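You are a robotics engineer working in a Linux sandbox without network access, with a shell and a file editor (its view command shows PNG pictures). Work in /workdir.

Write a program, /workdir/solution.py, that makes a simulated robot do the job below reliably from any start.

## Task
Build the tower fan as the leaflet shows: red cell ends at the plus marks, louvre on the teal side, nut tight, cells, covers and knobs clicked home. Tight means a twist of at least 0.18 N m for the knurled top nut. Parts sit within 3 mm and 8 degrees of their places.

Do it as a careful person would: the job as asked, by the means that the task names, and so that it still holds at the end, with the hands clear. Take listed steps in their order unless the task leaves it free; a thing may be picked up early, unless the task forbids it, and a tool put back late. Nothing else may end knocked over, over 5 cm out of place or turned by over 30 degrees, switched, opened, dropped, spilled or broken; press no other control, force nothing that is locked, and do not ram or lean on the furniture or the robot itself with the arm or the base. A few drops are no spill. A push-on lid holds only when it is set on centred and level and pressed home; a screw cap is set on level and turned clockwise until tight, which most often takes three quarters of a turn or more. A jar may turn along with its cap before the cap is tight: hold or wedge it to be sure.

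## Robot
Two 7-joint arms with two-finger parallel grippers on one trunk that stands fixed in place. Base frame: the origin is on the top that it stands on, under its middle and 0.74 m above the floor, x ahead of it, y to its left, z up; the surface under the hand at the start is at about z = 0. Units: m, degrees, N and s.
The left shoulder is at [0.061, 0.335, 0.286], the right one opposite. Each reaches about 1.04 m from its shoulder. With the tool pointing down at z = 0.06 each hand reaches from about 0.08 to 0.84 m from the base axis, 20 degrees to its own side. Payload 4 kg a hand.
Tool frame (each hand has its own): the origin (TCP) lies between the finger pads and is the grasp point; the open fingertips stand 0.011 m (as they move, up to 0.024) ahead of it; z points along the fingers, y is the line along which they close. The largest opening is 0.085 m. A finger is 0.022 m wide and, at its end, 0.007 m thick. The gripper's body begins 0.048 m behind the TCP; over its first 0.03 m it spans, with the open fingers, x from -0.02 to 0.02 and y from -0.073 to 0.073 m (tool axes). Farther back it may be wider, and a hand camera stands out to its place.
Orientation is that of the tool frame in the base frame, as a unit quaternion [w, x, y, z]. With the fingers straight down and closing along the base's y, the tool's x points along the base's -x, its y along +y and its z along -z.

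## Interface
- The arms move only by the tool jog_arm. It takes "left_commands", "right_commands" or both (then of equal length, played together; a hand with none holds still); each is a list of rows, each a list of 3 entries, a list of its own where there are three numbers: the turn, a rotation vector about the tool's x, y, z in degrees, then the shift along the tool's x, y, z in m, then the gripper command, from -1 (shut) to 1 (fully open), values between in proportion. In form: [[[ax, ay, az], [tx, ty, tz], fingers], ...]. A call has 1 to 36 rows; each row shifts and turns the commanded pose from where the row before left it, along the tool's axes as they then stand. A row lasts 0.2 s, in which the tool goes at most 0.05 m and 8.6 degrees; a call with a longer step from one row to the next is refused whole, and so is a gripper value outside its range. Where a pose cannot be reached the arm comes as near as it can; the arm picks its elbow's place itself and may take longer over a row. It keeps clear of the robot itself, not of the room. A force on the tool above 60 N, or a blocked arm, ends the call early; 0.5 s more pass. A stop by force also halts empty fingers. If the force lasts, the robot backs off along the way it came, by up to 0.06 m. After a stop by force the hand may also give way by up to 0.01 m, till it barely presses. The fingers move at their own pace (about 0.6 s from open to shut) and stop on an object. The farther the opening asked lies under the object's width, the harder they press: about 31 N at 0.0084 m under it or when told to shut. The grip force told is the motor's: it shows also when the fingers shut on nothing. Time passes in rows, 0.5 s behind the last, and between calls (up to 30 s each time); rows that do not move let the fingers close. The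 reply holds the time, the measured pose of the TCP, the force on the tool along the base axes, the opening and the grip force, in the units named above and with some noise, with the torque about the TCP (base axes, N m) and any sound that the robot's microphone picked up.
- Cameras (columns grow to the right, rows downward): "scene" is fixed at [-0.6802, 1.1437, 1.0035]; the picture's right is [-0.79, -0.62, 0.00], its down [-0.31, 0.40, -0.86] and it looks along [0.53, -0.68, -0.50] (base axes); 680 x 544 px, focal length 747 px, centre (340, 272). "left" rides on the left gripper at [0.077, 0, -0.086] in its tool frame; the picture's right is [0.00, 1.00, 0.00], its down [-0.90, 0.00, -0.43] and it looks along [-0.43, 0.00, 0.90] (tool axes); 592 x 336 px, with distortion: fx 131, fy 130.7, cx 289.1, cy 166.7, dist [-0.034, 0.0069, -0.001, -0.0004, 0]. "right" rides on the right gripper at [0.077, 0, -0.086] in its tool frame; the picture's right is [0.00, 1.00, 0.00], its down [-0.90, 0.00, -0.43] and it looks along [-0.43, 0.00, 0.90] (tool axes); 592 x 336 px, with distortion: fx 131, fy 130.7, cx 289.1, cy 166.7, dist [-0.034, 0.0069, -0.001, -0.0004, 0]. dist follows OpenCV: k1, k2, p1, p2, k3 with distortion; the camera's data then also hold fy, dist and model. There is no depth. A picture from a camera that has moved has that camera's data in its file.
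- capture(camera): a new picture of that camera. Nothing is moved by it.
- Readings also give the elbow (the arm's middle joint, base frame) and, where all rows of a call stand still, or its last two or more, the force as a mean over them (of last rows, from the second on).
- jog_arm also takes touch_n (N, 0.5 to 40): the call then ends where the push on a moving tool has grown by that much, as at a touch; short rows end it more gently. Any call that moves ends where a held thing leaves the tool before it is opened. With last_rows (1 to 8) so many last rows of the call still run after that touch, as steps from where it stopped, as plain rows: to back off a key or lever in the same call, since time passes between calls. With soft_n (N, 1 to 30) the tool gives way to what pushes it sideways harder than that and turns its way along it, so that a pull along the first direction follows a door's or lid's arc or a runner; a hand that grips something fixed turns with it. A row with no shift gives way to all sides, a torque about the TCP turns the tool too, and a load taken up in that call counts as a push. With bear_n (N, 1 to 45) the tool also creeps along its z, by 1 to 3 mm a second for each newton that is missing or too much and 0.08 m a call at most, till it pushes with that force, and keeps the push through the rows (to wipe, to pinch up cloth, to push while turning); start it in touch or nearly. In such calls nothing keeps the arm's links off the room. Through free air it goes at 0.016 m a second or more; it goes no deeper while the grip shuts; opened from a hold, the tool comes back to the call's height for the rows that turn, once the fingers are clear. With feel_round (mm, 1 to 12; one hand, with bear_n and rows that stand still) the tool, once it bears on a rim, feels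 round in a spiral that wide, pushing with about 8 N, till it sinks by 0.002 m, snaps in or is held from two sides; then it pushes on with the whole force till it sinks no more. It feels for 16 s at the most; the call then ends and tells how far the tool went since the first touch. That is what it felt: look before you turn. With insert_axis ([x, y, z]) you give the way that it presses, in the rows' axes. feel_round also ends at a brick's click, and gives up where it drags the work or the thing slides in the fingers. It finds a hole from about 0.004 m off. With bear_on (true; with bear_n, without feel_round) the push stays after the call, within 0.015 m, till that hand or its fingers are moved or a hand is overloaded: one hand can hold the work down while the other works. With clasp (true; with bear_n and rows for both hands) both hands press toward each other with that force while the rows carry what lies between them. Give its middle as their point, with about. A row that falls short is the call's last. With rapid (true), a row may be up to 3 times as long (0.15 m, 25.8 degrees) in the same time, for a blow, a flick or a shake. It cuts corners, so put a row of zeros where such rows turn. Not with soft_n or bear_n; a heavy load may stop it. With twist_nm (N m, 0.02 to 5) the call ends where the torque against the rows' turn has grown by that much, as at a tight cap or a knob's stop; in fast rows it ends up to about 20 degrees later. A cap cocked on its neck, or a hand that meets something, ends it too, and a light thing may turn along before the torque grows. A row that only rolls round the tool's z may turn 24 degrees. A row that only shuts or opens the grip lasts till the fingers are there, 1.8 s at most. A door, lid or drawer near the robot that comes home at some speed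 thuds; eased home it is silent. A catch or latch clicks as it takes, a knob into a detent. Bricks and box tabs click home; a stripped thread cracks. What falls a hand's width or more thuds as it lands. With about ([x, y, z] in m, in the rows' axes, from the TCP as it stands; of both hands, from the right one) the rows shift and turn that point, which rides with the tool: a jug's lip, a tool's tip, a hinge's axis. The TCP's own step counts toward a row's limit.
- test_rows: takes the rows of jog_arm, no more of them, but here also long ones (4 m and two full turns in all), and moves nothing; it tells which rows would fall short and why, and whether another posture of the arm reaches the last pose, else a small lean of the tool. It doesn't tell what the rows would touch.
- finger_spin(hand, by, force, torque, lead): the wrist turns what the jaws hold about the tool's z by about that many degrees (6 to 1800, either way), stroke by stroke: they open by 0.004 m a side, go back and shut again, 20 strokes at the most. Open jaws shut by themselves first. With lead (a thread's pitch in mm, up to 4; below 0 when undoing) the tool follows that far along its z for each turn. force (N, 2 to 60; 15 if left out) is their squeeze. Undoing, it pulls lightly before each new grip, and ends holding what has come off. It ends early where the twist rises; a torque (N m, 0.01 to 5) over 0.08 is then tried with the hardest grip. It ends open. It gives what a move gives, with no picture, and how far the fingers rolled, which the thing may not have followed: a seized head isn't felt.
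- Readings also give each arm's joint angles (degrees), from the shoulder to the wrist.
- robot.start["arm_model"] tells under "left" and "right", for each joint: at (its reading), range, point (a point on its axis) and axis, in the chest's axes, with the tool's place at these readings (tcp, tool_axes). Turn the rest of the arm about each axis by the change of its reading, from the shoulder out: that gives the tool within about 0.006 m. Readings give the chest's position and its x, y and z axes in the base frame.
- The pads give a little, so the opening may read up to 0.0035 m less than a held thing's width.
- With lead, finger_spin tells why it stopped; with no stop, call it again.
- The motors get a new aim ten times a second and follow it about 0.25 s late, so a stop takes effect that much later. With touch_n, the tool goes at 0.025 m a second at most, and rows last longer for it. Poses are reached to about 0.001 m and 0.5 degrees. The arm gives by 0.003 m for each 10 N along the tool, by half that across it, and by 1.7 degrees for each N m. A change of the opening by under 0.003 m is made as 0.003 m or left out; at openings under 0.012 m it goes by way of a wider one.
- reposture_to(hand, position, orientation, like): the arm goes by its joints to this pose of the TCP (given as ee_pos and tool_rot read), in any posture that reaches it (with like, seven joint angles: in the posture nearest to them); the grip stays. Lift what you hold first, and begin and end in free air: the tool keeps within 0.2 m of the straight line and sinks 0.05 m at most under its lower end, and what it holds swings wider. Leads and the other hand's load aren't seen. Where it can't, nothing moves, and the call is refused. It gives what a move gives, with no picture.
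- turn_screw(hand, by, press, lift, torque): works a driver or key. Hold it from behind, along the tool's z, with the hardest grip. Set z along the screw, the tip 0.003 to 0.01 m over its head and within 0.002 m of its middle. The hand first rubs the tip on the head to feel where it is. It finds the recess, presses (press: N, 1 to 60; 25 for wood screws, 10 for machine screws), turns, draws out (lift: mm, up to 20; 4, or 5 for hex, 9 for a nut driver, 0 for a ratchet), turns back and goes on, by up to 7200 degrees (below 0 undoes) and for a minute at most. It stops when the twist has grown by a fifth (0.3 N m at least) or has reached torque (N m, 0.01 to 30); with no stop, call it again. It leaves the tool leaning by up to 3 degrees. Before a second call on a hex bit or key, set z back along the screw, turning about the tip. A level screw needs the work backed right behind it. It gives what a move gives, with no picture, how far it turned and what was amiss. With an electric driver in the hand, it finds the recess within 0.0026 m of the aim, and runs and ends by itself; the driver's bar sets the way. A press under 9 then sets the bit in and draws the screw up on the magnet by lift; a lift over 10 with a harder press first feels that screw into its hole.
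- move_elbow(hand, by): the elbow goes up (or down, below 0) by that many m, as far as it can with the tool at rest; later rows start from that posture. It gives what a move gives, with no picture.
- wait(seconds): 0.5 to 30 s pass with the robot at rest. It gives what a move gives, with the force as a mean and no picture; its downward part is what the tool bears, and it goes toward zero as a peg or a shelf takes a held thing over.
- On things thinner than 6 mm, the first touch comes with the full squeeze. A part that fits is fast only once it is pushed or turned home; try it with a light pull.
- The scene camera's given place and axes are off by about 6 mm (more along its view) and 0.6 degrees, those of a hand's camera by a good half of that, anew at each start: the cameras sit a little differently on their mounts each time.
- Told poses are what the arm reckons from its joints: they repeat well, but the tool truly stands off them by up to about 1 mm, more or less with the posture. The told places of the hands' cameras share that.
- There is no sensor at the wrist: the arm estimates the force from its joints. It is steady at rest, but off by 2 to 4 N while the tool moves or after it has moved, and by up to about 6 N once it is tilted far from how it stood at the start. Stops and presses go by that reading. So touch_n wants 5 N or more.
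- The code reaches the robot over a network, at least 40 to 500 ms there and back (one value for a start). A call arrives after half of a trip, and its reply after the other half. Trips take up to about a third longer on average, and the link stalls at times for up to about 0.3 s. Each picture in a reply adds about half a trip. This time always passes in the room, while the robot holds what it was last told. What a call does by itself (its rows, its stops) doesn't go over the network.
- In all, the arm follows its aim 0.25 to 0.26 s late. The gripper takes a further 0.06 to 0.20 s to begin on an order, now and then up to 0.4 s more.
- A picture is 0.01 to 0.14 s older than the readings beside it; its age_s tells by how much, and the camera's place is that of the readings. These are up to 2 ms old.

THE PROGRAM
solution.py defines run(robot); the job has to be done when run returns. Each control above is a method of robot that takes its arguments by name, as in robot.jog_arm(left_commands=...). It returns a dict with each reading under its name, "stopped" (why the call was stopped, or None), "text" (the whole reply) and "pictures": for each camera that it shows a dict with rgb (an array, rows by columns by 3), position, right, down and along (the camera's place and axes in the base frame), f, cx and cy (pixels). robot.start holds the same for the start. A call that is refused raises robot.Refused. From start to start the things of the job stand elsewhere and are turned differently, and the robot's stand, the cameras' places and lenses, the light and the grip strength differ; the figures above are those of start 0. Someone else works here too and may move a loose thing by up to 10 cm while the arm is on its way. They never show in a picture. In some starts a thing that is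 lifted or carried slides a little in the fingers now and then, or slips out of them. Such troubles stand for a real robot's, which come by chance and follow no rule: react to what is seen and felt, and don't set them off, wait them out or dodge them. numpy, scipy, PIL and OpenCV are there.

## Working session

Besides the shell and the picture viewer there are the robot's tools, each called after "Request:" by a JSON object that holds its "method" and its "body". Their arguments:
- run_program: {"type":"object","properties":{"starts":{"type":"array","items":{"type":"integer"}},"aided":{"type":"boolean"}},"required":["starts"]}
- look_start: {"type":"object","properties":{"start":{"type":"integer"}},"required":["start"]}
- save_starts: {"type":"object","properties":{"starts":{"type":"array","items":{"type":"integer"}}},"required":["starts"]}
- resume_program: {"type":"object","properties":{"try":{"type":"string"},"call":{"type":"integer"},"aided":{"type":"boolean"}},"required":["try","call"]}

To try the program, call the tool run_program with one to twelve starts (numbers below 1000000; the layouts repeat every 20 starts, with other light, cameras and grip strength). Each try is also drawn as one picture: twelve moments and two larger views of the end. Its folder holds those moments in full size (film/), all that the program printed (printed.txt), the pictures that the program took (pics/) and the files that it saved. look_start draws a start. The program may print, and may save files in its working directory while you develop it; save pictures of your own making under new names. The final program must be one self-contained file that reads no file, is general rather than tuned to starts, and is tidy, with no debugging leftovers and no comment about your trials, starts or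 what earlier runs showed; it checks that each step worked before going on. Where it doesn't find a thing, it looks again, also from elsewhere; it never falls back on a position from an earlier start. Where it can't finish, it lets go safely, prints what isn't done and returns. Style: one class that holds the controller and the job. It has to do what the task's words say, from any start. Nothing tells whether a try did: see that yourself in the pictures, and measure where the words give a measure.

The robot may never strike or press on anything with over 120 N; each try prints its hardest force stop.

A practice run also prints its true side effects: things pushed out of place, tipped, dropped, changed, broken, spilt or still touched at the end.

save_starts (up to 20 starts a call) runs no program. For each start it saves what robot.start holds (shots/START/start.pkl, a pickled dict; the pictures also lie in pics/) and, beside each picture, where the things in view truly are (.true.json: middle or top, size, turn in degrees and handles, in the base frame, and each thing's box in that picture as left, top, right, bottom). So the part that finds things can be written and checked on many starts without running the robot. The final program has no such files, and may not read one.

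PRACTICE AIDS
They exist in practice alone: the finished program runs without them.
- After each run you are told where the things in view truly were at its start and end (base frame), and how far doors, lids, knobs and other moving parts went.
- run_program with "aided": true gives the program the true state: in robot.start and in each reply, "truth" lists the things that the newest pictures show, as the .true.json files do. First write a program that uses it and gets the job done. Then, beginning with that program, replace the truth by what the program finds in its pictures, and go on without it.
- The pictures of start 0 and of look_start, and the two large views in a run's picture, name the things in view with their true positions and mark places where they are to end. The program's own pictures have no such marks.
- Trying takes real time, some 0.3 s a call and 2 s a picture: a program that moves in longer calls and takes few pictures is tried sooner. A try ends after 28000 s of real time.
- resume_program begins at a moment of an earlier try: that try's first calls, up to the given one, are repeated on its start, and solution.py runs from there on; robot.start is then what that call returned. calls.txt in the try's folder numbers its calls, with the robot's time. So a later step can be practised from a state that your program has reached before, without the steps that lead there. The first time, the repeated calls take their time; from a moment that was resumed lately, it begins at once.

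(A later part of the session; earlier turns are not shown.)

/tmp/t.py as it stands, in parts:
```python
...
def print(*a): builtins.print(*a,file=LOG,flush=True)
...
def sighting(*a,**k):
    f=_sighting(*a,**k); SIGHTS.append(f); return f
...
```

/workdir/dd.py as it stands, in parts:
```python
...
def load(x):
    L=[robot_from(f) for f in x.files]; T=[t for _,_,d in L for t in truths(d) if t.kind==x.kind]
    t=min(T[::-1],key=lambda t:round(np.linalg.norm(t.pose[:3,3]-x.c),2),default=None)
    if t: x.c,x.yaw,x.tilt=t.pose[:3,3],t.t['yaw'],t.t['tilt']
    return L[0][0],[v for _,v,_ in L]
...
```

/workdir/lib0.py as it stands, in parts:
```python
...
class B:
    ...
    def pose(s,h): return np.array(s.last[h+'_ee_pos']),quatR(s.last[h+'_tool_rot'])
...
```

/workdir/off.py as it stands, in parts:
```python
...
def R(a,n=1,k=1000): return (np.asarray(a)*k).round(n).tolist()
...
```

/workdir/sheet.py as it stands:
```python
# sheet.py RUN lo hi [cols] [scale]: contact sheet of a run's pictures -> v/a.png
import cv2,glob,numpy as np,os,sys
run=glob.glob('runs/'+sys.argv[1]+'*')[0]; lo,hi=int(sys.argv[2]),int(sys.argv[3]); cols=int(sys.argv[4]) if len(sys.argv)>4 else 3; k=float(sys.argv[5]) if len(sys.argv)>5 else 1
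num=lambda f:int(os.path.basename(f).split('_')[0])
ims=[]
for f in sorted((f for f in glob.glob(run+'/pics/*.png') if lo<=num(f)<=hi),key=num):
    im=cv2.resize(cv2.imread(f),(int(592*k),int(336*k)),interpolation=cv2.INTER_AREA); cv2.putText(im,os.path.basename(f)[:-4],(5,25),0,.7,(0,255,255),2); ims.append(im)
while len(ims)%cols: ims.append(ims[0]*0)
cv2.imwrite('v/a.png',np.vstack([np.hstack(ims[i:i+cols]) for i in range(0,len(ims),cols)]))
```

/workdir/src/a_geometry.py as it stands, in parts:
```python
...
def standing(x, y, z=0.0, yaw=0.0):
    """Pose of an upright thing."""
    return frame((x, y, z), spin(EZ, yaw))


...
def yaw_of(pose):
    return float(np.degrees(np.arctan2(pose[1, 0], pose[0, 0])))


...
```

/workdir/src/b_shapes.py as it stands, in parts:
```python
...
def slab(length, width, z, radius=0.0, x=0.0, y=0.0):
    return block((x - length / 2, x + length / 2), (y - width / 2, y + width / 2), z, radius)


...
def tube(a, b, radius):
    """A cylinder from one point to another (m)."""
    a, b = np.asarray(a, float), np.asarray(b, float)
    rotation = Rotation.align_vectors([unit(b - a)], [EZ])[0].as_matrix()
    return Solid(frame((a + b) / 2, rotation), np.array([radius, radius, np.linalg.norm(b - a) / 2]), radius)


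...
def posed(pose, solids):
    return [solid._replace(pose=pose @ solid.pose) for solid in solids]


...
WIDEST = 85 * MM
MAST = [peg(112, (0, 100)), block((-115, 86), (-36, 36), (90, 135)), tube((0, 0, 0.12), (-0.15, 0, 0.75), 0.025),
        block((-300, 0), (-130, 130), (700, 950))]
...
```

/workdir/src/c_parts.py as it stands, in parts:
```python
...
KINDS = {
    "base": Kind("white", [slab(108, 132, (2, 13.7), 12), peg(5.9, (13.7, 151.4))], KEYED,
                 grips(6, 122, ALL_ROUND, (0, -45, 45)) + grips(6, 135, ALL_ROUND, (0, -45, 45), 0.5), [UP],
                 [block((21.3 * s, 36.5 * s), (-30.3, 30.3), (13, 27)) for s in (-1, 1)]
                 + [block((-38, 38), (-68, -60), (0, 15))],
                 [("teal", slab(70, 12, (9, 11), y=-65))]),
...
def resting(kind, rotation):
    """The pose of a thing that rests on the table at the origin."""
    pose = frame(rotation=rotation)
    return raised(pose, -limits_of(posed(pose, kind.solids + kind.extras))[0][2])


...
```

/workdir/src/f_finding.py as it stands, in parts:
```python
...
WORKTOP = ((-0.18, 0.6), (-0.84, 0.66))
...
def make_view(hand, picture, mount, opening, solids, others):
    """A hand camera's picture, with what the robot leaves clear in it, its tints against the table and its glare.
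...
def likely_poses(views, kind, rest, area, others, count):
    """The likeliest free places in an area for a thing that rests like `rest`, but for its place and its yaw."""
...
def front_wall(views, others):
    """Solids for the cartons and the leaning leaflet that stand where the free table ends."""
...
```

View /workdir/v/a.png

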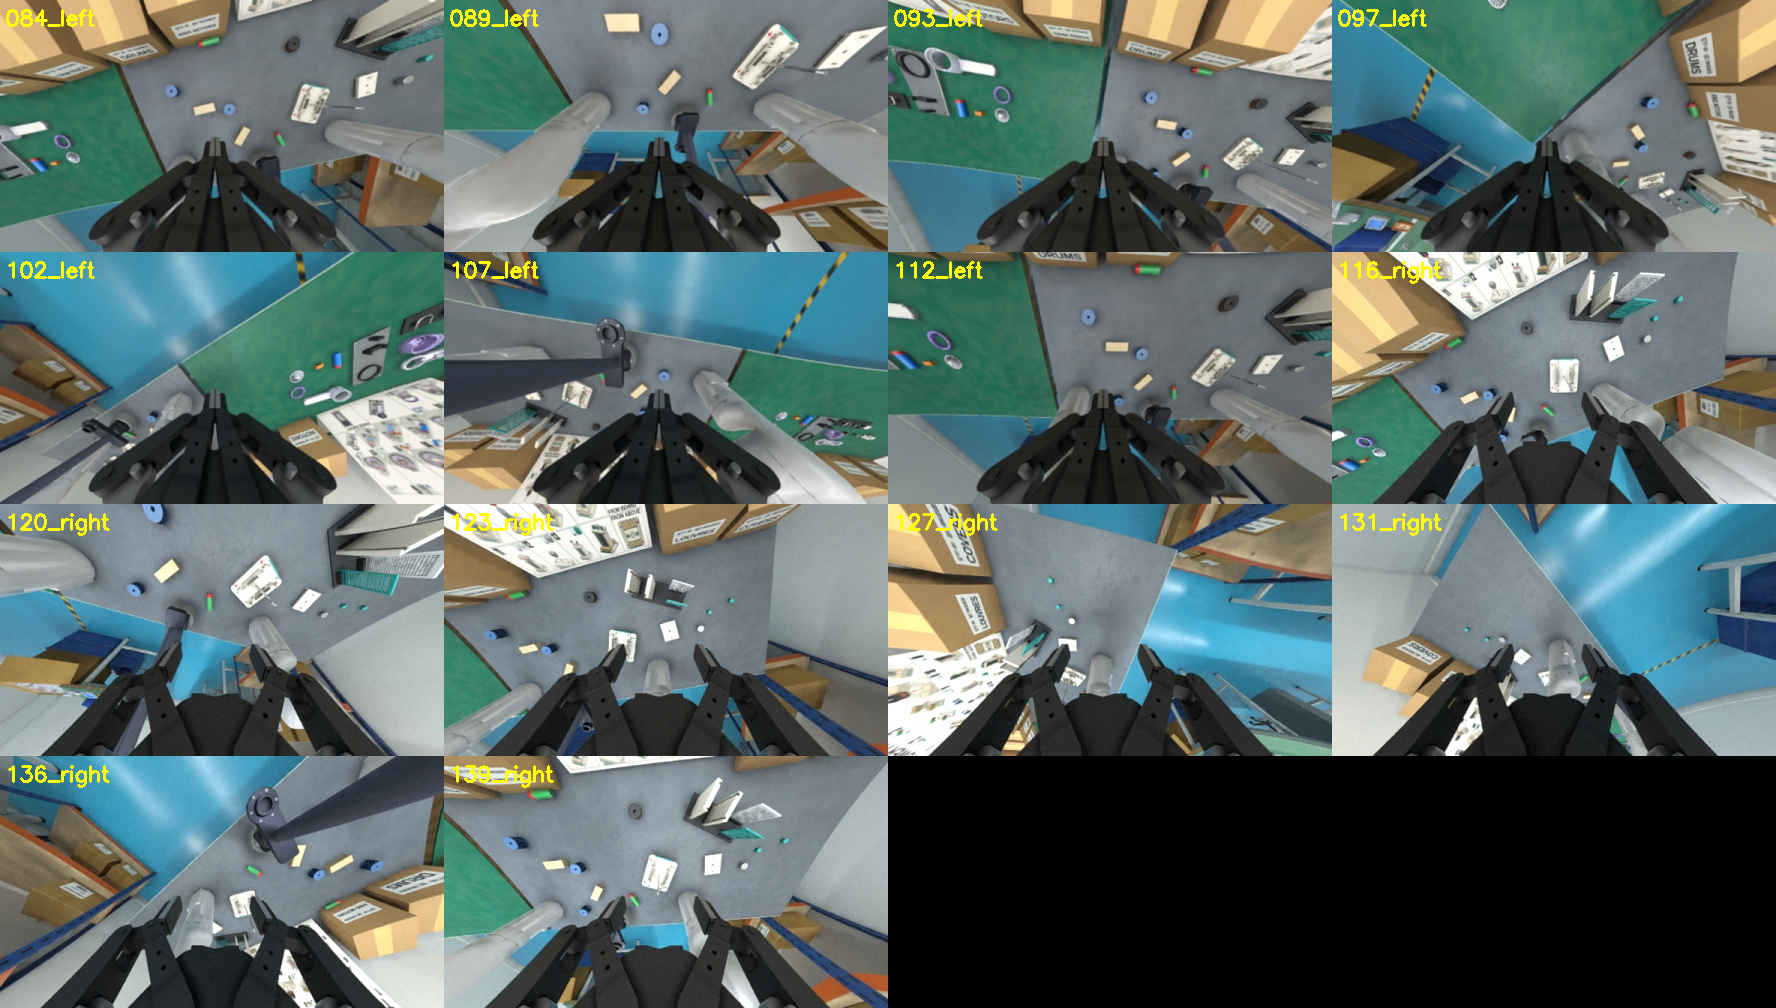

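```bash
cd /workdir && cat src/f_finding.py; sed -n 1,13p src/l_sight.py; sed -n 44,103p src/l_sight.py
```

```text
# ---------------------------------------------------------------- finding things by their colours

# Limits of log red/green, log blue/green and log brightness, each against the table beside the spot,
# and how softly they end.
ANY = (-9, 9)
COLOURS = {
    "table": ((-0.03, 0.03), (-0.03, 0.03), (-0.3, 0.12), (0.04, 0.04, 0.2)),
    "white": ((0.0, 0.13), (-0.19, -0.08), (0.1, 9), (0.08, 0.05, 0.4)),
    "cream": ((0.08, 0.25), (-0.36, -0.21), (0.2, 9), (0.08, 0.05, 0.4)),
    "shadow": ((-0.04, 0.04), (-0.04, 0.04), (-0.8, 0), (0.05, 0.05, 0.2)),
    "grey": ((-0.05, 0.3), (-0.4, 0.05), (-9, 9), (0.08, 0.08, 1)),
    "tan": ((0.1, 0.4), (-0.8, -0.24), (-1, 9), (0.08, 0.06, 0.4)),
    "pale": ((-0.04, 0.12), (-0.12, 0.04), (0.28, 9), (0.08, 0.06, 0.26)),
    "dark": ((-0.05, 0.6), (-0.6, 0.05), (-9, -0.3), (0.08, 0.08, 0.27)),
    "black": ((-0.2, 0.3), (-0.3, 0.2), (-9, -1.0), (0.2, 0.2, 0.6)),
    "green": ((-9, -0.4), (-9, -0.35), ANY, (0.25, 0.17, 1)),
    "red": ((0.45, 9), (-0.35, 0.15), ANY, (0.28, 0.15, 1)),
    "teal": ((-9, -0.35), (-0.17, 0.05), ANY, (0.25, 0.1, 1)),
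    "blue": ((-9, -0.15), (0.18, 9), ANY, (0.12, 0.1, 1)),
}
LIGHT_COLOURS = ("white", "cream", "tan", "pale", "grey")  # these cannot be told apart in glare
Sighting = namedtuple("Sighting", "pose score support")
UNSEEN = Sighting(None, 0.0, 0.0)
CELL = 3 * MM
TABLE_GREY = 105
WORKTOP = ((-0.18, 0.6), (-0.84, 0.66))
OFF_THE_TABLE = [block((-9e5, -150), (-9e5, 9e5), (-9e5, 2))] + [
    block((-9e5, 9e5), y, (-9e5, 2)) for y in ((-9e5, -810), (630, 9e5))]


def score_of(seen):
    return seen.score


def make_view(hand, picture, mount, opening, solids, others):
    """A hand camera's picture, with what the robot leaves clear in it, its tints against the table and its glare.

    The robot is made up of `solids`; `others` are known to stand on the table.
    """
    axes = np.column_stack([picture[name] for name in ("right", "down", "along")])
    told = frame(picture["position"], Rotation.from_matrix(axes).as_matrix())
    lens = (picture["f"], picture["fy"], picture["cx"], picture["cy"], *picture["dist"])
    beads = hand_beads(opening)
    beads = beads[beads[:, 0] < 0.03]
    beads = np.column_stack([apply(told @ inverse(CAMERA), beads[:, :3]), beads[:, 3] + 1.5 * MM])
    image = cv2.GaussianBlur(picture["rgb"].astype(np.float32), (0, 0), 0.5)
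    view = View(hand, image, told, twisted(told, mount), lens, solids, beads, None, None)

    size, logs = image.shape[1::-1], np.log(image + 3)
    tint = np.dstack([logs[..., 0] - logs[..., 1], logs[..., 2] - logs[..., 1], logs.mean(2)])
    coarse = cv2.resize(tint, None, fx=0.25, fy=0.25, interpolation=cv2.INTER_AREA)
    points = back_project(view, 4.0 * np.indices(coarse.shape[:2])[::-1].transpose(1, 2, 0) + 1.5)
    clear = ~hidden(points, view.pose[:3, 3], solids, beads).reshape(coarse.shape[:2])
    bare = (np.abs(points[:, :2] - (0.16, -0.07)) < (0.23, 0.46)).all(1) & ~hidden(points, view.pose[:3, 3], others)
    on_table = clear & bare.reshape(clear.shape)
    table = np.median(coarse[on_table if on_table.sum() > 50 else clear], axis=0)
    gain = np.float32(np.clip(TABLE_GREY / np.exp(table[2]), 1, 2))
    for _ in range(3):
        weight = (clear * np.exp(-0.5 * (((coarse - table) / (0.03, 0.03, 0.2)) ** 2).sum(2)))[..., None]
        spread = cv2.GaussianBlur(np.dstack([weight * (coarse - table), weight]), (0, 0), 4)
        table = table + spread[..., :3] / (spread[..., 3:] + 0.05)
    glare = (image[..., :2].max(2) > 247) & (image[..., :2].min(2) > 215)
    tint = np.dstack([tint - cv2.resize(table, size), glare]).astype(np.float32)
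    return view._replace(image=image * gain, clear=cv2.resize(clear.astype(np.float32), size), tint=tint)


def coloured(tints, colour):
    """How well tints match a colour, from 0 to 1."""
    *limits, softness = COLOURS[colour]
    low, high = np.array(limits).T
    match = (1 - np.maximum(low - tints[..., :3], tints[..., :3] - high) / softness).clip(0, 1).prod(-1)
    return np.maximum(match, tints[..., 3]) if colour in LIGHT_COLOURS else match


def colour_share(views, points, colour, others=()):
    """How much of a colour the views show at each point, and how well they see it."""
    total, seen = np.zeros(len(points)), np.zeros(len(points))
    for view in views:
        eye = view.pose[:3, 3]
        weight = (0.3 / np.linalg.norm(points - eye, axis=1).clip(0.2)) ** 3
        near = np.flatnonzero(weight > 0.1)
        pixels = project(view, points[near])
        in_sight = in_picture(view, pixels) & ~hidden(points[near], eye, others)
        weight = weight[near] * in_sight * sample(view.clear, pixels)
        total[near] += weight * coloured(sample(view.tint, pixels), colour)
        seen[near] += weight
    return total / (seen + 0.03), seen


def lattice(area, height):
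    """Points a CELL apart over an area (its x limits and its y limits), as x by y by 3."""
    x, y = (np.arange(low, high + CELL / 2, CELL) for low, high in area)
    return np.stack(np.broadcast_arrays(x[:, None], y, height), -1)


def stencils(kind, pose):
    """A level slice through each coloured piece of a thing, and the table round it, with a weight for each point."""
    result = []
    for colour, solid in [(kind.colour, kind.solids[0])] + kind.spots:
        solid = posed(pose, [solid])[0]
        extent = np.abs(solid.pose[:3, :3]) @ solid.half
        reach = np.ceil((np.abs(solid.pose[:2, 3] - pose[:2, 3]) + extent[:2]) / CELL + 3) * CELL
        height = solid.pose[2, 3] + extent[2] * (0.95 if abs(solid.pose[2, 2]) > 0.9 or not solid.radius else 0.4)
        points = lattice(np.column_stack([pose[:2, 3] - reach, pose[:2, 3] + reach]), height)
        apart = distance(solid, points)
        inside, ring = apart < 0, (apart > CELL) & (apart < 3 * CELL)
        result.append((colour, points, inside / max(inside.sum(), 1) - ring / ring.sum()))
    body = kind.solids[0]
    reach = np.ceil((body.half.max() if is_round(body) else np.linalg.norm(body.half[:2])) / CELL + 9) * CELL
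    points = lattice(pose[:2, 3:] + (-reach, reach), 0)
    ring = np.abs(np.linalg.norm((points - pose[:3, 3])[..., :2], axis=2) - reach + 2 * CELL) < 2 * CELL
    return result + [("table", points, ring / ring.sum())]


def overall(scores):
    """One score from those of a thing's stencils."""
    *pieces, table = np.clip(scores, 0, 1)
    return (np.exp(np.log(np.add(pieces, 0.03)).mean(0)) - 0.03) * np.minimum(table / 0.6, 1)


def likeness(views, kind, pose, others=()):
    """How well the views show a thing's colours inside it and not round it, from 0 to 1."""
    scores = []
    for colour, points, weights in stencils(kind, pose):
        shares, seen = colour_share(views, points[weights != 0], colour, others)
        seen, inside = seen.clip(0, 0.3), weights[weights != 0] > 0
        within, around = (shares[k] @ seen[k] / (seen[k].sum() + 0.02 * k.sum() + 1e-9) for k in (inside, ~inside))
        scores.append(within - around)
    return float(max(overall(scores), 0))


def likely_poses(views, kind, rest, area, others, count):
    """The likeliest free places in an area for a thing that rests like `rest`, but for its place and its yaw."""
    first = posed(rest, kind.solids)[0]
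    is_disc = is_round(first) and abs(first.pose[2, 2]) > 0.9
    yaws = [0] if is_disc else np.arange(0, 360 if kind.spots else 180, 5 if first.half.max() > 0.05 else 10)
    padded = np.array(area) + np.array([-1, 1]) * np.ceil(first.half.max() / CELL + 6) * CELL
    maps, scores = {}, []
    for yaw in yaws:
        pieces = []
        for colour, points, weights in stencils(kind, standing(0, 0, 0, yaw) @ rest):
            layer = colour, round(points[0, 0, 2], 3)
            if layer not in maps:
                grid = lattice(padded, layer[1])
                maps[layer] = colour_share(views, grid.reshape(-1, 3), colour)[0].reshape(grid.shape[:2])
            pieces.append(cv2.filter2D(maps[layer], -1, weights))
        scores.append(overall(pieces))
    best, turn = np.max(scores, 0), np.argmax(scores, 0)
    within = ((grid[..., :2] >= np.array(area)[:, 0]) & (grid[..., :2] <= np.array(area)[:, 1])).all(-1)
    peaks = np.argwhere(within & (best == maximum_filter(best, 7)) & (best > 0.02))
    poses = [standing(*grid[i, j, :2], 0, yaws[turn[i, j]]) @ rest for i, j in peaks[np.argsort(-best[tuple(peaks.T)])]]
    return list(itertools.islice((pose for pose in poses if is_free(kind, pose, others)), count))


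def is_free(kind, pose, others):
    """Whether a thing can be at `pose` without lying deep in other things."""
    beads = beads_in(posed(pose, kind.solids[:1]))
    return clearance(others, beads[None, :, :3], beads[:, 3])[0] > -5 * MM


def nearest_views(views, pose, count):
    """The views that see a place from nearest."""
    seen = [colour_share([view], pose[None, :3, 3], "table")[1][0] for view in views]
    return [views[k] for k in np.argsort(seen)[::-1][:count] if seen[k] > 0]


def sighting(views, kind, pose, others):
    """A thing fitted near `pose` on the table, and how sure it is that it is there, from 0 to 1."""
    views = nearest_views(views, pose, 6)
    if not views:
        return Sighting(pose, 0.0, 0.0)
    fit = fit_shape(views, kind.solids, pose, (3, 3, 0, 0, 0, 3), others + posed(pose, kind.extras))
    return Sighting(fit.pose, float(np.sqrt(fit.support * likeness(views, kind, fit.pose, others))), fit.support)


def sharpened(views, kind, seen, others):
    """A sighting, or one beside it whose edges fit far better; glare can mislead the colours."""
    poses = [shifted(seen.pose, spin(EZ, heading) @ EX * 9 * MM) for heading in range(0, 360, 60)]
    best = max((sighting(views, kind, pose, others) for pose in poses), key=lambda beside: beside.support)
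    return best if best.support > seen.support + 0.12 else seen


def front_wall(views, others):
    """Solids for the cartons and the leaning leaflet that stand where the free table ends."""
    grid = lattice(((0.3, 0.62), WORKTOP[1]), 0)
    shares, seen = colour_share(views, grid.reshape(-1, 3), "table", others)
    taken = clearance(others, grid.reshape(-1, 1, 3), np.zeros(1)) < 8 * MM
    shares[taken], seen[taken] = 1, 1
    evidence = gaussian_filter1d(((shares - 0.35) * seen.clip(0, 0.2)).reshape(grid.shape[:2]), 3, axis=1).cumsum(0)
    known = evidence.max(0) > 0.8
    y = grid[0, :, 1]
    front = np.interp(y, y[known], grid[evidence.argmax(0), 0, 0][known]) if known.any() else np.full(len(y), 0.38)
    strips, solids = np.array_split(np.arange(len(y)), 25), []
    fronts = np.array([np.percentile(front[strip], 25) / MM for strip in strips])
    fronts[1:-1] = np.maximum(fronts[1:-1], np.minimum(fronts[:-2], fronts[2:]) - 10)
    for strip, x in zip(strips, fronts):
        across = y[strip[0]] / MM - 2, y[strip[-1]] / MM + 2
        solids += [block((x, 900), across, (0, 185)), block((x + 50, 900), across, (0, 290))]
    return solids

    # ------------------------------------------------------------ looking

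    def look(self, hand):
        """A picture from a hand's camera; its data also tell where the tool stands."""
        picture = self.robot.capture(camera=hand)["pictures"][hand]
        solids = MAST + [solid for side in HANDS
                         for solid in arm_solids(self.arms[side], self.joints(side))[:3 if side == hand else None]]
        if self.held:
            solids = posed(self.load_pose(), KINDS[self.held.part.kind].solids) + solids
        view = make_view(hand, picture, self.mounts[hand], self.opening(hand), solids, self.others() + self.fixtures())
        self.aim[hand] = view.told @ inverse(CAMERA)
        self.bias[hand] = self.aim[hand][:3, 3] - self.told(hand)[:3, 3]
        thing.pose = pose
        for rider in self.riders(thing):
            rider.pose = pose @ rider.seat

    def sightings(self, views, shape, rest, area, others):
        """A few sightings in an area of a shape that rests in the given way."""
        poses = likely_poses(views, shape, rest, area, others + self.fixtures(), 5)
        return [sighting(views, shape, pose, others) for pose in poses]

    def search(self, *arguments):
        """The best of those sightings."""
        return max(self.sightings(*arguments), key=score_of, default=UNSEEN)

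    def spot(self, thing, views, reach):
        """Looks for a thing where it was and, unless it seems to be there, within `reach`. Whether it was found."""
        shape, others = self.shape_of(thing), self.others(thing, *self.riders(thing))
        seen = sighting(views, shape, thing.pose, others)
        if seen.support > (0.25 if thing.inspected else 0.55) or seen.score > SURE:
            seen, reach = seen._replace(score=max(seen.score, SURE)), min(reach, 0.03)
        rest = shifted(thing.pose, -thing.pose[:3, 3] * (1, 1, 0))
        rest = frame(rotation=spin(EZ, -yaw_of(rest))) @ rest
        area = np.clip(thing.pose[:2, 3:] + (-reach, reach), *np.array(WORKTOP).T[..., None])
        elsewhere = self.search(views, shape, rest, area, others)
        seen = elsewhere if elsewhere.score > seen.score + 0.05 else seen
        if seen.score < DOUBTFUL:
            return False
        self.note(thing, sharpened(views, shape, seen, others).pose)
        return True

    def find_fixtures(self, views):
        """Finds the base, the rack with its panels, and the cartons."""
        for kind, content in (("base", []), ("rack", RACKED)):
            host = next((thing for thing in self.things if thing.kind == kind), None)
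            if host:
                self.spot(host, views, 1.5)
                continue
            seen = self.search(views, carrying(kind, content), np.eye(4), WORKTOP, self.others())
            if seen.score < DOUBTFUL and seen.support < 0.5:
                raise Setback(f"the {kind} is not to be seen")
            host = Thing(kind, seen.pose)
            self.things += [host] + [Thing(name, host.pose @ seat, host, seat) for name, seat in content]
            self.base = self.base or host
        if not self.walls_seen:
            self.room = [TABLE] + front_wall(views, self.others())

    def missing(self, kind):
        return sum(step.kind == kind for step in STEPS) - sum(thing.kind == kind for thing in self.things)

    def find_parts(self, views):
        """Finds the loose parts, as they stand upright on the table."""
        for needed in (SURE, DOUBTFUL):
            for kind in SEARCH_ORDER:
                while self.missing(kind) and kind not in dict(RACKED):
                    seen = self.search(views, KINDS[kind], resting(KINDS[kind], UP), WORKTOP, self.others())
                    if seen.score < needed and seen.support < PLAIN:
                        break
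                    self.things.append(Thing(kind, seen.pose))
            if not self.walls_seen:
                self.room, self.walls_seen = [TABLE] + front_wall(views, self.others()), True
```

```bash
cd /workdir && cat src/g_strays.py
```

```text
# ---------------------------------------------------------------- finding a part that lies anyhow

# The face of a part that is plain while the one opposite is not: its direction, and half its size (mm).
PLAIN_FACES = {"cover": (EZ, (33, 11, 11)), "knob": (EZ, (3.5, 3.5, 7)), "nut": (EZ, (6, 6, 10)),
               "side": (EX, (5, 24, 50))}
VOXEL = 4 * MM


def colour_all_round(name):
    """What a thing may look like from any side, in light or in shade."""
    return {"cover": "tan", "motor": "grey", "nut": "grey"}.get(name, KINDS[name].colour)


def surprise(view, colour, things, room):
    """For each pixel, how much better a colour explains it than the table and the known things do, from -1 to 1."""
    size = view.image.shape[1::-1]
    pixels = 2.0 * np.indices((size[1] // 2, size[0] // 2))[::-1].transpose(1, 2, 0) + 0.5
    points = back_project(view, pixels)

    def covered(solids):
        mask = hidden(points, view.pose[:3, 3], solids).reshape(pixels.shape[:2])
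        return cv2.resize(cv2.dilate(mask.astype(np.float32), np.ones((3, 3))), size)

    table = coloured(view.tint, "table")
    match = coloured(view.tint, colour) * (1 - 0.7 * table)
    explained = np.maximum(np.maximum(table, 0.7 * coloured(view.tint, "shadow")), covered(room + OFF_THE_TABLE))
    for thing in things:
        if in_picture(view, project(view, thing.pose[:3, 3]), -100):
            kind = KINDS[thing.kind]
            looks = np.maximum(coloured(view.tint, kind.colour), coloured(view.tint, colour_all_round(thing.kind)))
            explained = np.maximum(explained, covered(bulk(thing)) * np.maximum(looks, 0.4))
            for mark, solid in kind.spots:
                explained = np.maximum(explained, covered(posed(thing.pose, [solid])) * coloured(view.tint, mark))
    return cv2.GaussianBlur((match - explained).astype(np.float32), (0, 0), 1.0)


def surprise_in_space(views, maps, grid, others):
    """The views' mean surprise at each point of a grid; low inside known things."""
    points = grid.reshape(-1, 3)
    pixels = [project(view, points) for view in views]
    values = np.array([sample(image, at) for image, at in zip(maps, pixels)])
    seen = np.array([in_picture(view, at) * sample(view.clear, at) for view, at in zip(views, pixels)])
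    open_points = np.flatnonzero((values * seen).max(0) > -0.1)
    for k, view in enumerate(views):
        seen[k, open_points] *= ~hidden(points[open_points], view.pose[:3, 3], others)
    result = ((values * seen).sum(0) - 0.25) / (seen.sum(0) + 1.2)
    inside = clearance(others, points[open_points, None], np.zeros(1), VOXEL) < -MM
    result[open_points[inside]] = -1
    return result.reshape(grid.shape[:3])


def levelled(kind, pose):
    """A round part spun about its axis, so that its y is level."""
    axis = pose[:3, :3] @ kind.solids[0].pose[:3, 2]
    if not is_round(kind.solids[0]) or abs(axis[2]) > 0.99:
        return pose
    y = unit(np.cross(EZ, axis))
    axes = (axis, y, np.cross(axis, y)) if kind.turns is KEYED else (np.cross(y, axis), y, axis)
    return frame(pose[:3, 3], np.column_stack(axes))


def filling_poses(kind, space, corner, count):
    """Unlike poses in which a part takes in much of the surprise in a space, each with how much."""
    rng, body = np.random.default_rng(3), kind.solids[0]
    points = apply(body.pose, rng.uniform(-1, 1, (400, 3)) * body.half)
    points = points[distance(body, points) < 0][:70]
    size = np.linalg.norm(body.half)

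    def fill(places, rotations):
        index = (points @ rotations.transpose(0, 2, 1) + places[:, None] - corner) / VOXEL
        return map_coordinates(space, index.transpose(2, 0, 1), order=1, cval=-1.0).mean(1)

    odds = gaussian_filter(space, body.half.min() / VOXEL / 2).clip(0.01).ravel() ** 4
    drawn = rng.choice(odds.size, 12000, p=odds / odds.sum())
    places = corner + VOXEL * np.column_stack(np.unravel_index(drawn, space.shape))
    rotations = Rotation.random(len(places), rng).as_matrix()
    rotations[::2] = turns(EZ, rng.uniform(0, 7, 6000)) @ np.array(kind.rests)[rng.integers(len(kind.rests), size=6000)]
    keep = spread_out(places, fill(places, rotations), 2 * size, 100)[:400]
    places, rotations = places[keep], rotations[keep]
    best = fill(places, rotations)
    for stride in np.geomspace(size / 6, MM, 60):
        there = places + rng.normal(0, stride, places.shape)
        turned = Rotation.from_rotvec(rng.normal(0, stride / size, places.shape)).as_matrix() @ rotations
        values = fill(there, turned)
        better = values > best
        places[better], rotations[better], best[better] = there[better], turned[better], values[better]
    found = []
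    for k in np.argsort(-best):
        pose = frame(places[k], rotations[k])
        near = [other for other in found if np.linalg.norm(other[:3, 3] - places[k]) < size]
        if len(found) < count and len(near) < count / 2 and not any(alike(body, pose, other) for other in near):
            found.append(pose)
    return found, lambda pose: float(fill(pose[None, :3, 3], pose[None, :3, :3])[0])


def spread_out(places, values, spacing, most):
    """The indices of places from the best on, with no more than `most` in any cube of some size."""
    counts, result = Counter(), []
    for k in np.argsort(-values):
        cube = tuple(places[k] // spacing)
        counts[cube] += 1
        if counts[cube] <= most:
            result.append(k)
    return result


def unrest(kind, pose, others):
    """By how much a part at a pose would float, or lie inside other things."""
    rims = [(solid.pose, perimeter(solid, 5 * MM)[0], z) for solid in posed(pose, kind.solids + kind.extras)
            for z in np.linspace(-1, 1, 5) * solid.half[2]]
    points = np.vstack([apply(at, np.insert(rim, 2, z, axis=1)) for at, rim, z in rims])
    return abs(min(distance(solid, points).min() for solid in others + [TABLE]))


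def alike(solid, a, b):
    """Whether a solid takes up much the same room at two poses."""
    cosines = np.abs(np.diag((a @ solid.pose)[:3, :3].T @ (b @ solid.pose)[:3, :3]))
    turned = cosines[2 if is_round(solid) else 0:].min() < np.cos(min(0.4, 0.007 / solid.half.max()))
    return not turned and np.linalg.norm(a[:3, 3] - b[:3, 3]) < 7 * MM


def roughness(views, pose, normal, half, others):
    """How unevenly bright a face of a part looks, from 0 to 1; 0.5 if it does not show."""
    grid = np.array(list(itertools.product(np.linspace(-1, 1, 13), repeat=2)))
    axis = np.abs(normal).argmax()
    points = apply(pose, np.insert(grid, axis, normal[axis], axis=1) * half * MM)
    total, weights = 0.025, 0.05
    for view in views:
        eye, pixels = view.pose[:3, 3], project(view, points)
        seen = in_picture(view, pixels) & ~hidden(points, eye, others + view.solids, view.beads)
        weight = max(unit(eye - points.mean(0)) @ pose[:3, :3] @ normal - 0.3, 0) * seen.mean() ** 4
        if weight:
            total += weight * min(sample(view.tint, pixels[seen])[:, 2].std() / 0.16, 1)
            weights += weight
    return total / weights


def right_way_round(views, name, pose, others):
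    """How well the marks that tell a part's ends or faces apart agree with a pose, from -1 to 1."""
    if name == "plate":
        pins, body = KINDS[name].extras[:2], posed(pose, KINDS[name].solids)
        return fit_shape(views, pins, pose, (1, 1, 1, 0, 0, 0), others + body).support
    if name in PLAIN_FACES:
        normal, half = PLAIN_FACES[name]
        return roughness(views, pose, -normal, half, others) - roughness(views, pose, normal, half, others)
    return sum(colour_share(views, apply(pose, solid.pose[None, :3, 3]), colour, others)[0][0]
               for colour, solid in KINDS[name].spots if colour == "red")


def lying_poses(kind, pose, others):
    """The ways in which a part near a pose could lie flat on what is under it."""
    under = [limits_of([solid])[1][2] for solid in others
             if solid.pose[2, 3] < pose[2, 3] and distance(solid, np.r_[pose[:2, 3], solid.pose[2, 3]]) < 0]
    longest = pose[:3, np.argmax(np.diff(limits_of(kind.solids), axis=0))]
    heading = np.degrees(np.arctan2(longest[1], longest[0]))
    return [standing(*pose[:2, 3], max(under, default=0), heading + turn) @ resting(kind, rest) for rest in kind.rests
            for turn in range(0, 360, 90 if kind.turns is not ROUND else 360 if abs(rest[2, 2]) > 0.9 else 20)]


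def find_stray(views, name, place, seats, things, room):
    """The best sighting, round a place or in one of the seats, of a part that may lie anyhow and on anything."""
    kind, others = KINDS[name], [solid for thing in things for solid in bulk(thing)]
    maps = [surprise(view, colour_all_round(name), things, room) for view in views]
    corner = np.r_[place[:2] - 32 * VOXEL, -VOXEL]
    grid = corner + VOXEL * np.indices((65, 65, 50)).transpose(1, 2, 3, 0)
    poses, fill = filling_poses(kind, surprise_in_space(views, maps, grid, others + [TABLE]), corner, 30)
    swing = min(14, 0.25 / np.linalg.norm(kind.solids[0].half))
    free, flat = np.repeat((3, swing), 3), (3, 3, 0, 0, 0, swing)

    def fitted(pose, spread, favour=0.0):
        fit = fit_shape(views, kind.solids, pose, spread, others, rounds=3)
        doubt = np.clip(unrest(kind, fit.pose, others) / (30 * MM) - 0.07, 0, 0.15)
        return Sighting(fit.pose, fit.evidence + 0.5 * fill(fit.pose) - doubt + favour, fit.support)

    best = max((fitted(pose, free) for pose in poses), key=score_of)
    for jolt in DRAWS[-12:] * free * np.repeat((MM, np.radians(1)), 3):
        best = max(best, fitted(twisted(best.pose, jolt), free), key=score_of)
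    middle = frame(np.mean(limits_of(kind.solids), axis=0))
    flips = [middle @ frame(rotation=spin(axis, 180)) @ inverse(middle) for axis in (EX, EY, EZ)]
    found = [best] + [fitted(best.pose @ flip, 0.6 * free) for flip in flips]
    found += [fitted(pose, flat, 0.1) for pose in lying_poses(kind, best.pose, others)]
    found += [fitted(seat, (0.7, 0.7, 1.5, 0.5, 0.5, 0.5), 0.1) for seat in seats]
    best = max(sorted(found, key=score_of)[-10:],
               key=lambda seen: seen.score + 0.3 * right_way_round(views, name, seen.pose, others))
    return best._replace(pose=levelled(kind, righted(kind, best.pose)))
```

```bash
cd /workdir && export OMP_NUM_THREADS=1 OPENBLAS_NUM_THREADS=1 && cat > picviews.py <<'E'
import json
COLS=[tube((0.061,s*0.335,0),(0.061,s*0.335,.3),.056) for s in (1,-1)]
def picviews(run,lo,hi,opening=WIDEST,others=()):
    num=lambda f:int(os.path.basename(f).split('_')[0]); V=[]
    for f in sorted((f for f in glob.glob(glob.glob('runs/'+run+'*')[0]+'/pics/*.json') if 'true' not in f and 'scene' not in f and lo<=num(f)<=hi),key=num):
        j=json.load(open(f)); j['rgb']=np.array(Image.open(f[:-4]+'png').convert('RGB'))
        V.append(make_view(f.split('_')[-1][:-5],j,np.zeros(6),opening,MAST+COLS,list(others)+MAST+COLS))
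    return V
E
cat > /tmp/z.py <<'E'
exec(open('/workdir/off.py').read()); exec(open('picviews.py').read())
O=posed(standing(.198,-.208,0,67),KINDS['base'].solids)+[slab(170,100,(0,130))._replace(pose=standing(.367,-.403,.065,-117))]
V0=picviews('047_start249',8,37,others=O); room=front_wall(V0,O)
print([(round(s.pose[1,3]*1000),round((s.pose[0,3]-s.half[0])*1000)) for s in room[::2]])
V=picviews('047_start249',84,139,others=O); K=KINDS['cell']
for fx in (MAST+COLS+room,MAST+COLS):
  for rest in K.rests:
    P=likely_poses(V,K,resting(K,rest),WORKTOP,O+fx,5)
    print([(R(s.pose[:2,3],0),round(yaw_of(s.pose)),round(s.score,2)) for s in (sighting(V,K,p,O) for p in P)])
  print()
E
python /tmp/z.py; python sheet.py 047_start249 1467 1545 4 0.75
```

```text
[(-810, 489), (-748, 486), (-688, 483), (-628, 483), (-568, 480), (-508, 480), (-448, 480), (-388, 516), (-328, 516), (-268, 516), (-208, 516), (-148, 516), (-88, 516), (-28, 516), (32, 510), (92, 483), (152, 483), (212, 486), (272, 474), (332, 477), (392, 477), (452, 483), (512, 483), (572, 483), (632, 483)]
[([90.0, -87.0], 20, 0.53), ([135.0, -60.0], -142, 0.16), ([94.0, -57.0], -44, 0.16), ([132.0, -99.0], 129, 0.14), ([142.0, -77.0], 179, 0.15)]

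[([90.0, -87.0], 20, 0.53), ([480.0, 114.0], 86, 0.38), ([135.0, -60.0], -142, 0.16), ([94.0, -57.0], -44, 0.16), ([132.0, -99.0], 129, 0.14)]
```

View /workdir/v/a.png

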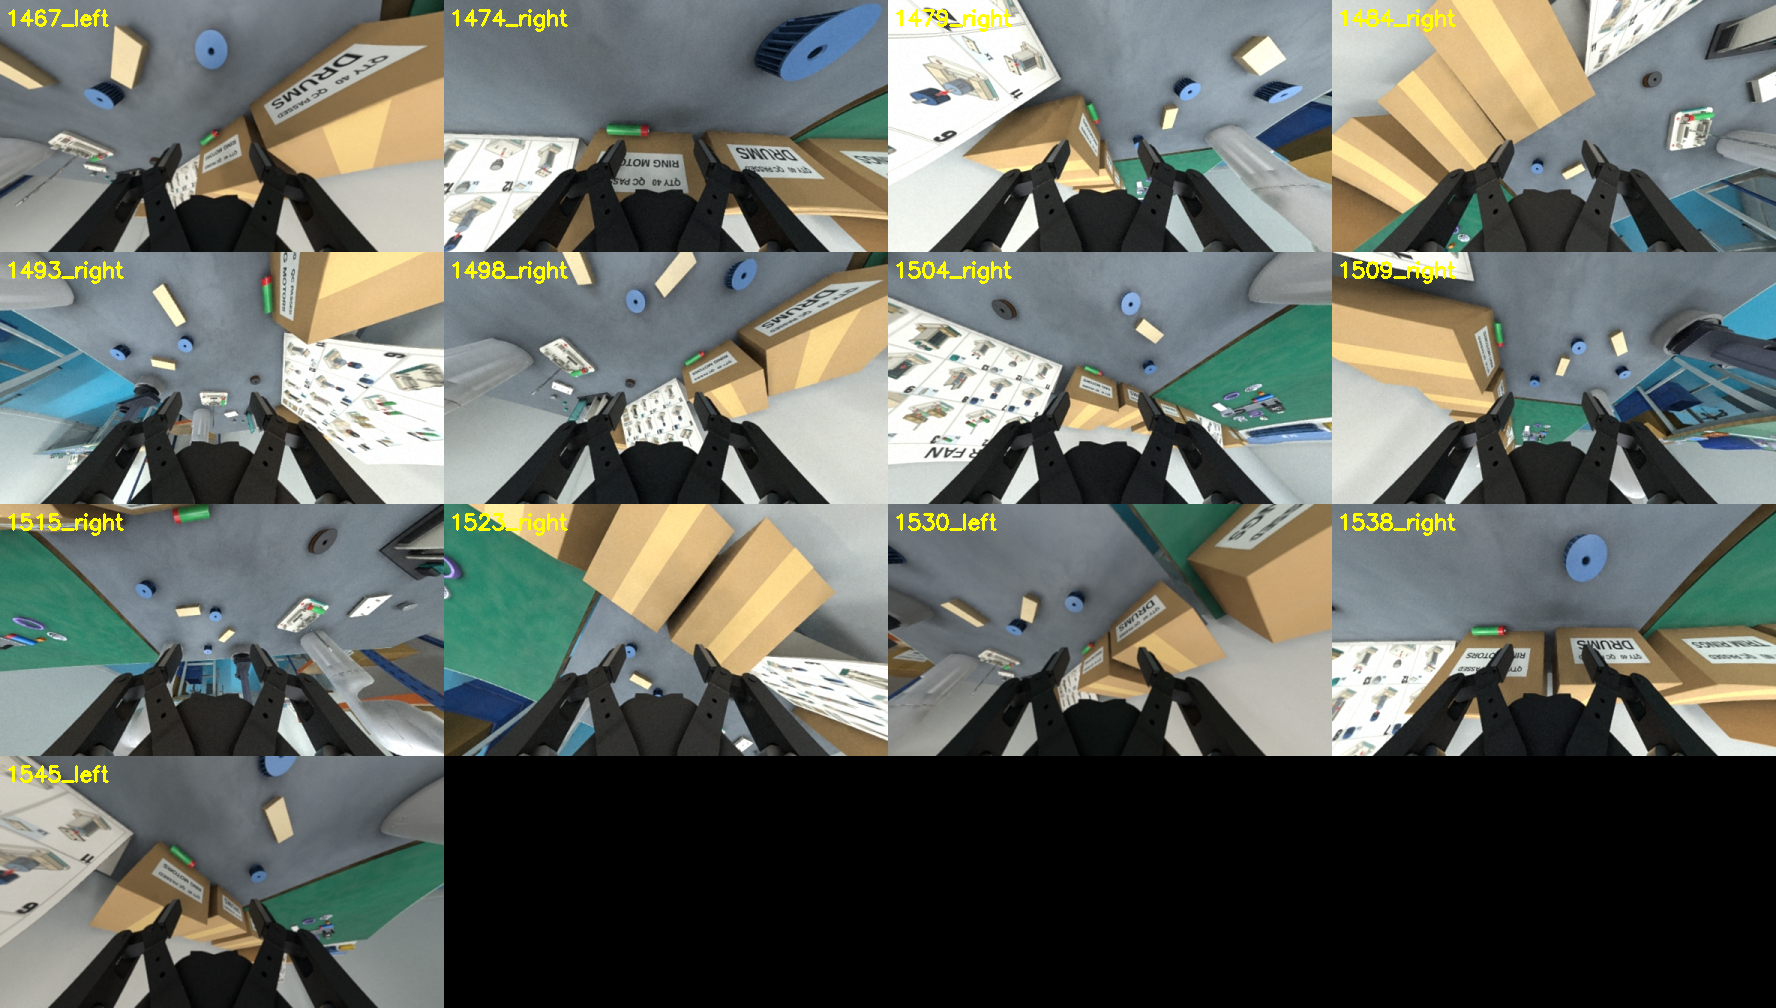

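```bash
cd /workdir && ls *.py | tr '\n' ' '; echo; ls runs/*/cap_*drop* 2>/dev/null | cut -d/ -f2 | cut -d_ -f1 | sort | uniq -c; grep -l "find_stray" *.py | grep -v "^final\|solution"; grep -n "fixtures()" src/*.py; grep -n "def hidden" -A28 src/*.py | cut -d- -f3- | head -40
```

```text
c1.py c2.py c3.py c4.py c5.py cand.py capmap.py d1.py dd.py dev.py e1.py f1.py f2.py f3.py final_033.py final_v10.py final_v11.py fl.py h1.py h2.py h3.py h4.py h5.py h6.py h7.py h8.py h9.py hb.py hb2.py ins.py k1.py k2.py lay.py lib0.py lint.py lv.py mkres.py mont.py n1.py off.py p1.py p2.py picviews.py pl.py q1.py q2.py q3.py q4.py q5.py q6.py q7.py repocount.py s1.py s2.py s3.py s4.py s5.py s6.py s7.py s8.py sheet.py solution.py sq.py st.py sub.py t1.py t2.py t3.py t4.py t5.py t6.py t7.py t8.py t9.py tr.py v1.py ver.py vf.py w1.py w2.py w3.py w4.py w5.py x1.py x2.py x3.py x4.py x5.py x6.py x7.py x8.py y1.py y2.py y3.py y4.py y5.py y6.py y7.py y8.py y9.py 
q3.py
st.py
src/l_sight.py:11:        view = make_view(hand, picture, self.mounts[hand], self.opening(hand), solids, self.others() + self.fixtures())
src/l_sight.py:50:        poses = likely_poses(views, shape, rest, area, others + self.fixtures(), 5)
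src/m_plan.py:62:        solids = self.others(thing, *self.riders(thing)) + self.fixtures()
src/n_handling.py:137:        beads, around = beads_in(body), self.fixtures() + self.others(part)
src/e_edges.py:50:def hidden(points, eye, solids, beads=None):
    """Which points the solids and spheres hide from an eye."""
    result = np.zeros(len(points), bool)
    if not len(points):
        return result
    rays = eye - points
    middle = points.mean(0)
    spread, sight = np.linalg.norm(points - middle, axis=1).max(), eye - middle
    for solid in solids:
        offset = solid.pose[:3, 3] - middle
        beside = offset - sight * np.clip(offset @ sight / (sight @ sight), 0, 1)
        if np.linalg.norm(beside) > spread + np.linalg.norm(solid.half):
            continue
        start, way = (points - solid.pose[:3, 3]) @ solid.pose[:3, :3], rays @ solid.pose[:3, :3] + 1e-12
        half = solid.half - 0.4 * MM
        if not is_round(solid):
            half = half - np.array([0.3, 0.3, 0]) * solid.radius
        ends = np.sort([(-half - start) / way, (half - start) / way], axis=0)
        enter, leave = ends[0].max(1).clip(0), ends[1].min(1).clip(None, 1)
        crossed = enter < leave
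        if is_round(solid):
            nearest = (-(start * way)[:, :2].sum(1) / (way * way)[:, :2].sum(1)).clip(enter, leave)
            crossed &= np.linalg.norm((start + nearest[:, None] * way)[:, :2], axis=1) < half[0]
        result |= crossed
    if beads is not None:
        toward = unit(-rays)
        along = (toward @ (beads[:, :3] - eye).T).clip(0, np.linalg.norm(rays, axis=1)[:, None])
        squared = ((beads[:, :3] - eye) ** 2).sum(1) - 2 * along * (toward @ (beads[:, :3] - eye).T) + along ** 2
        result |= (squared < beads[:, 3] ** 2).any(1)
```

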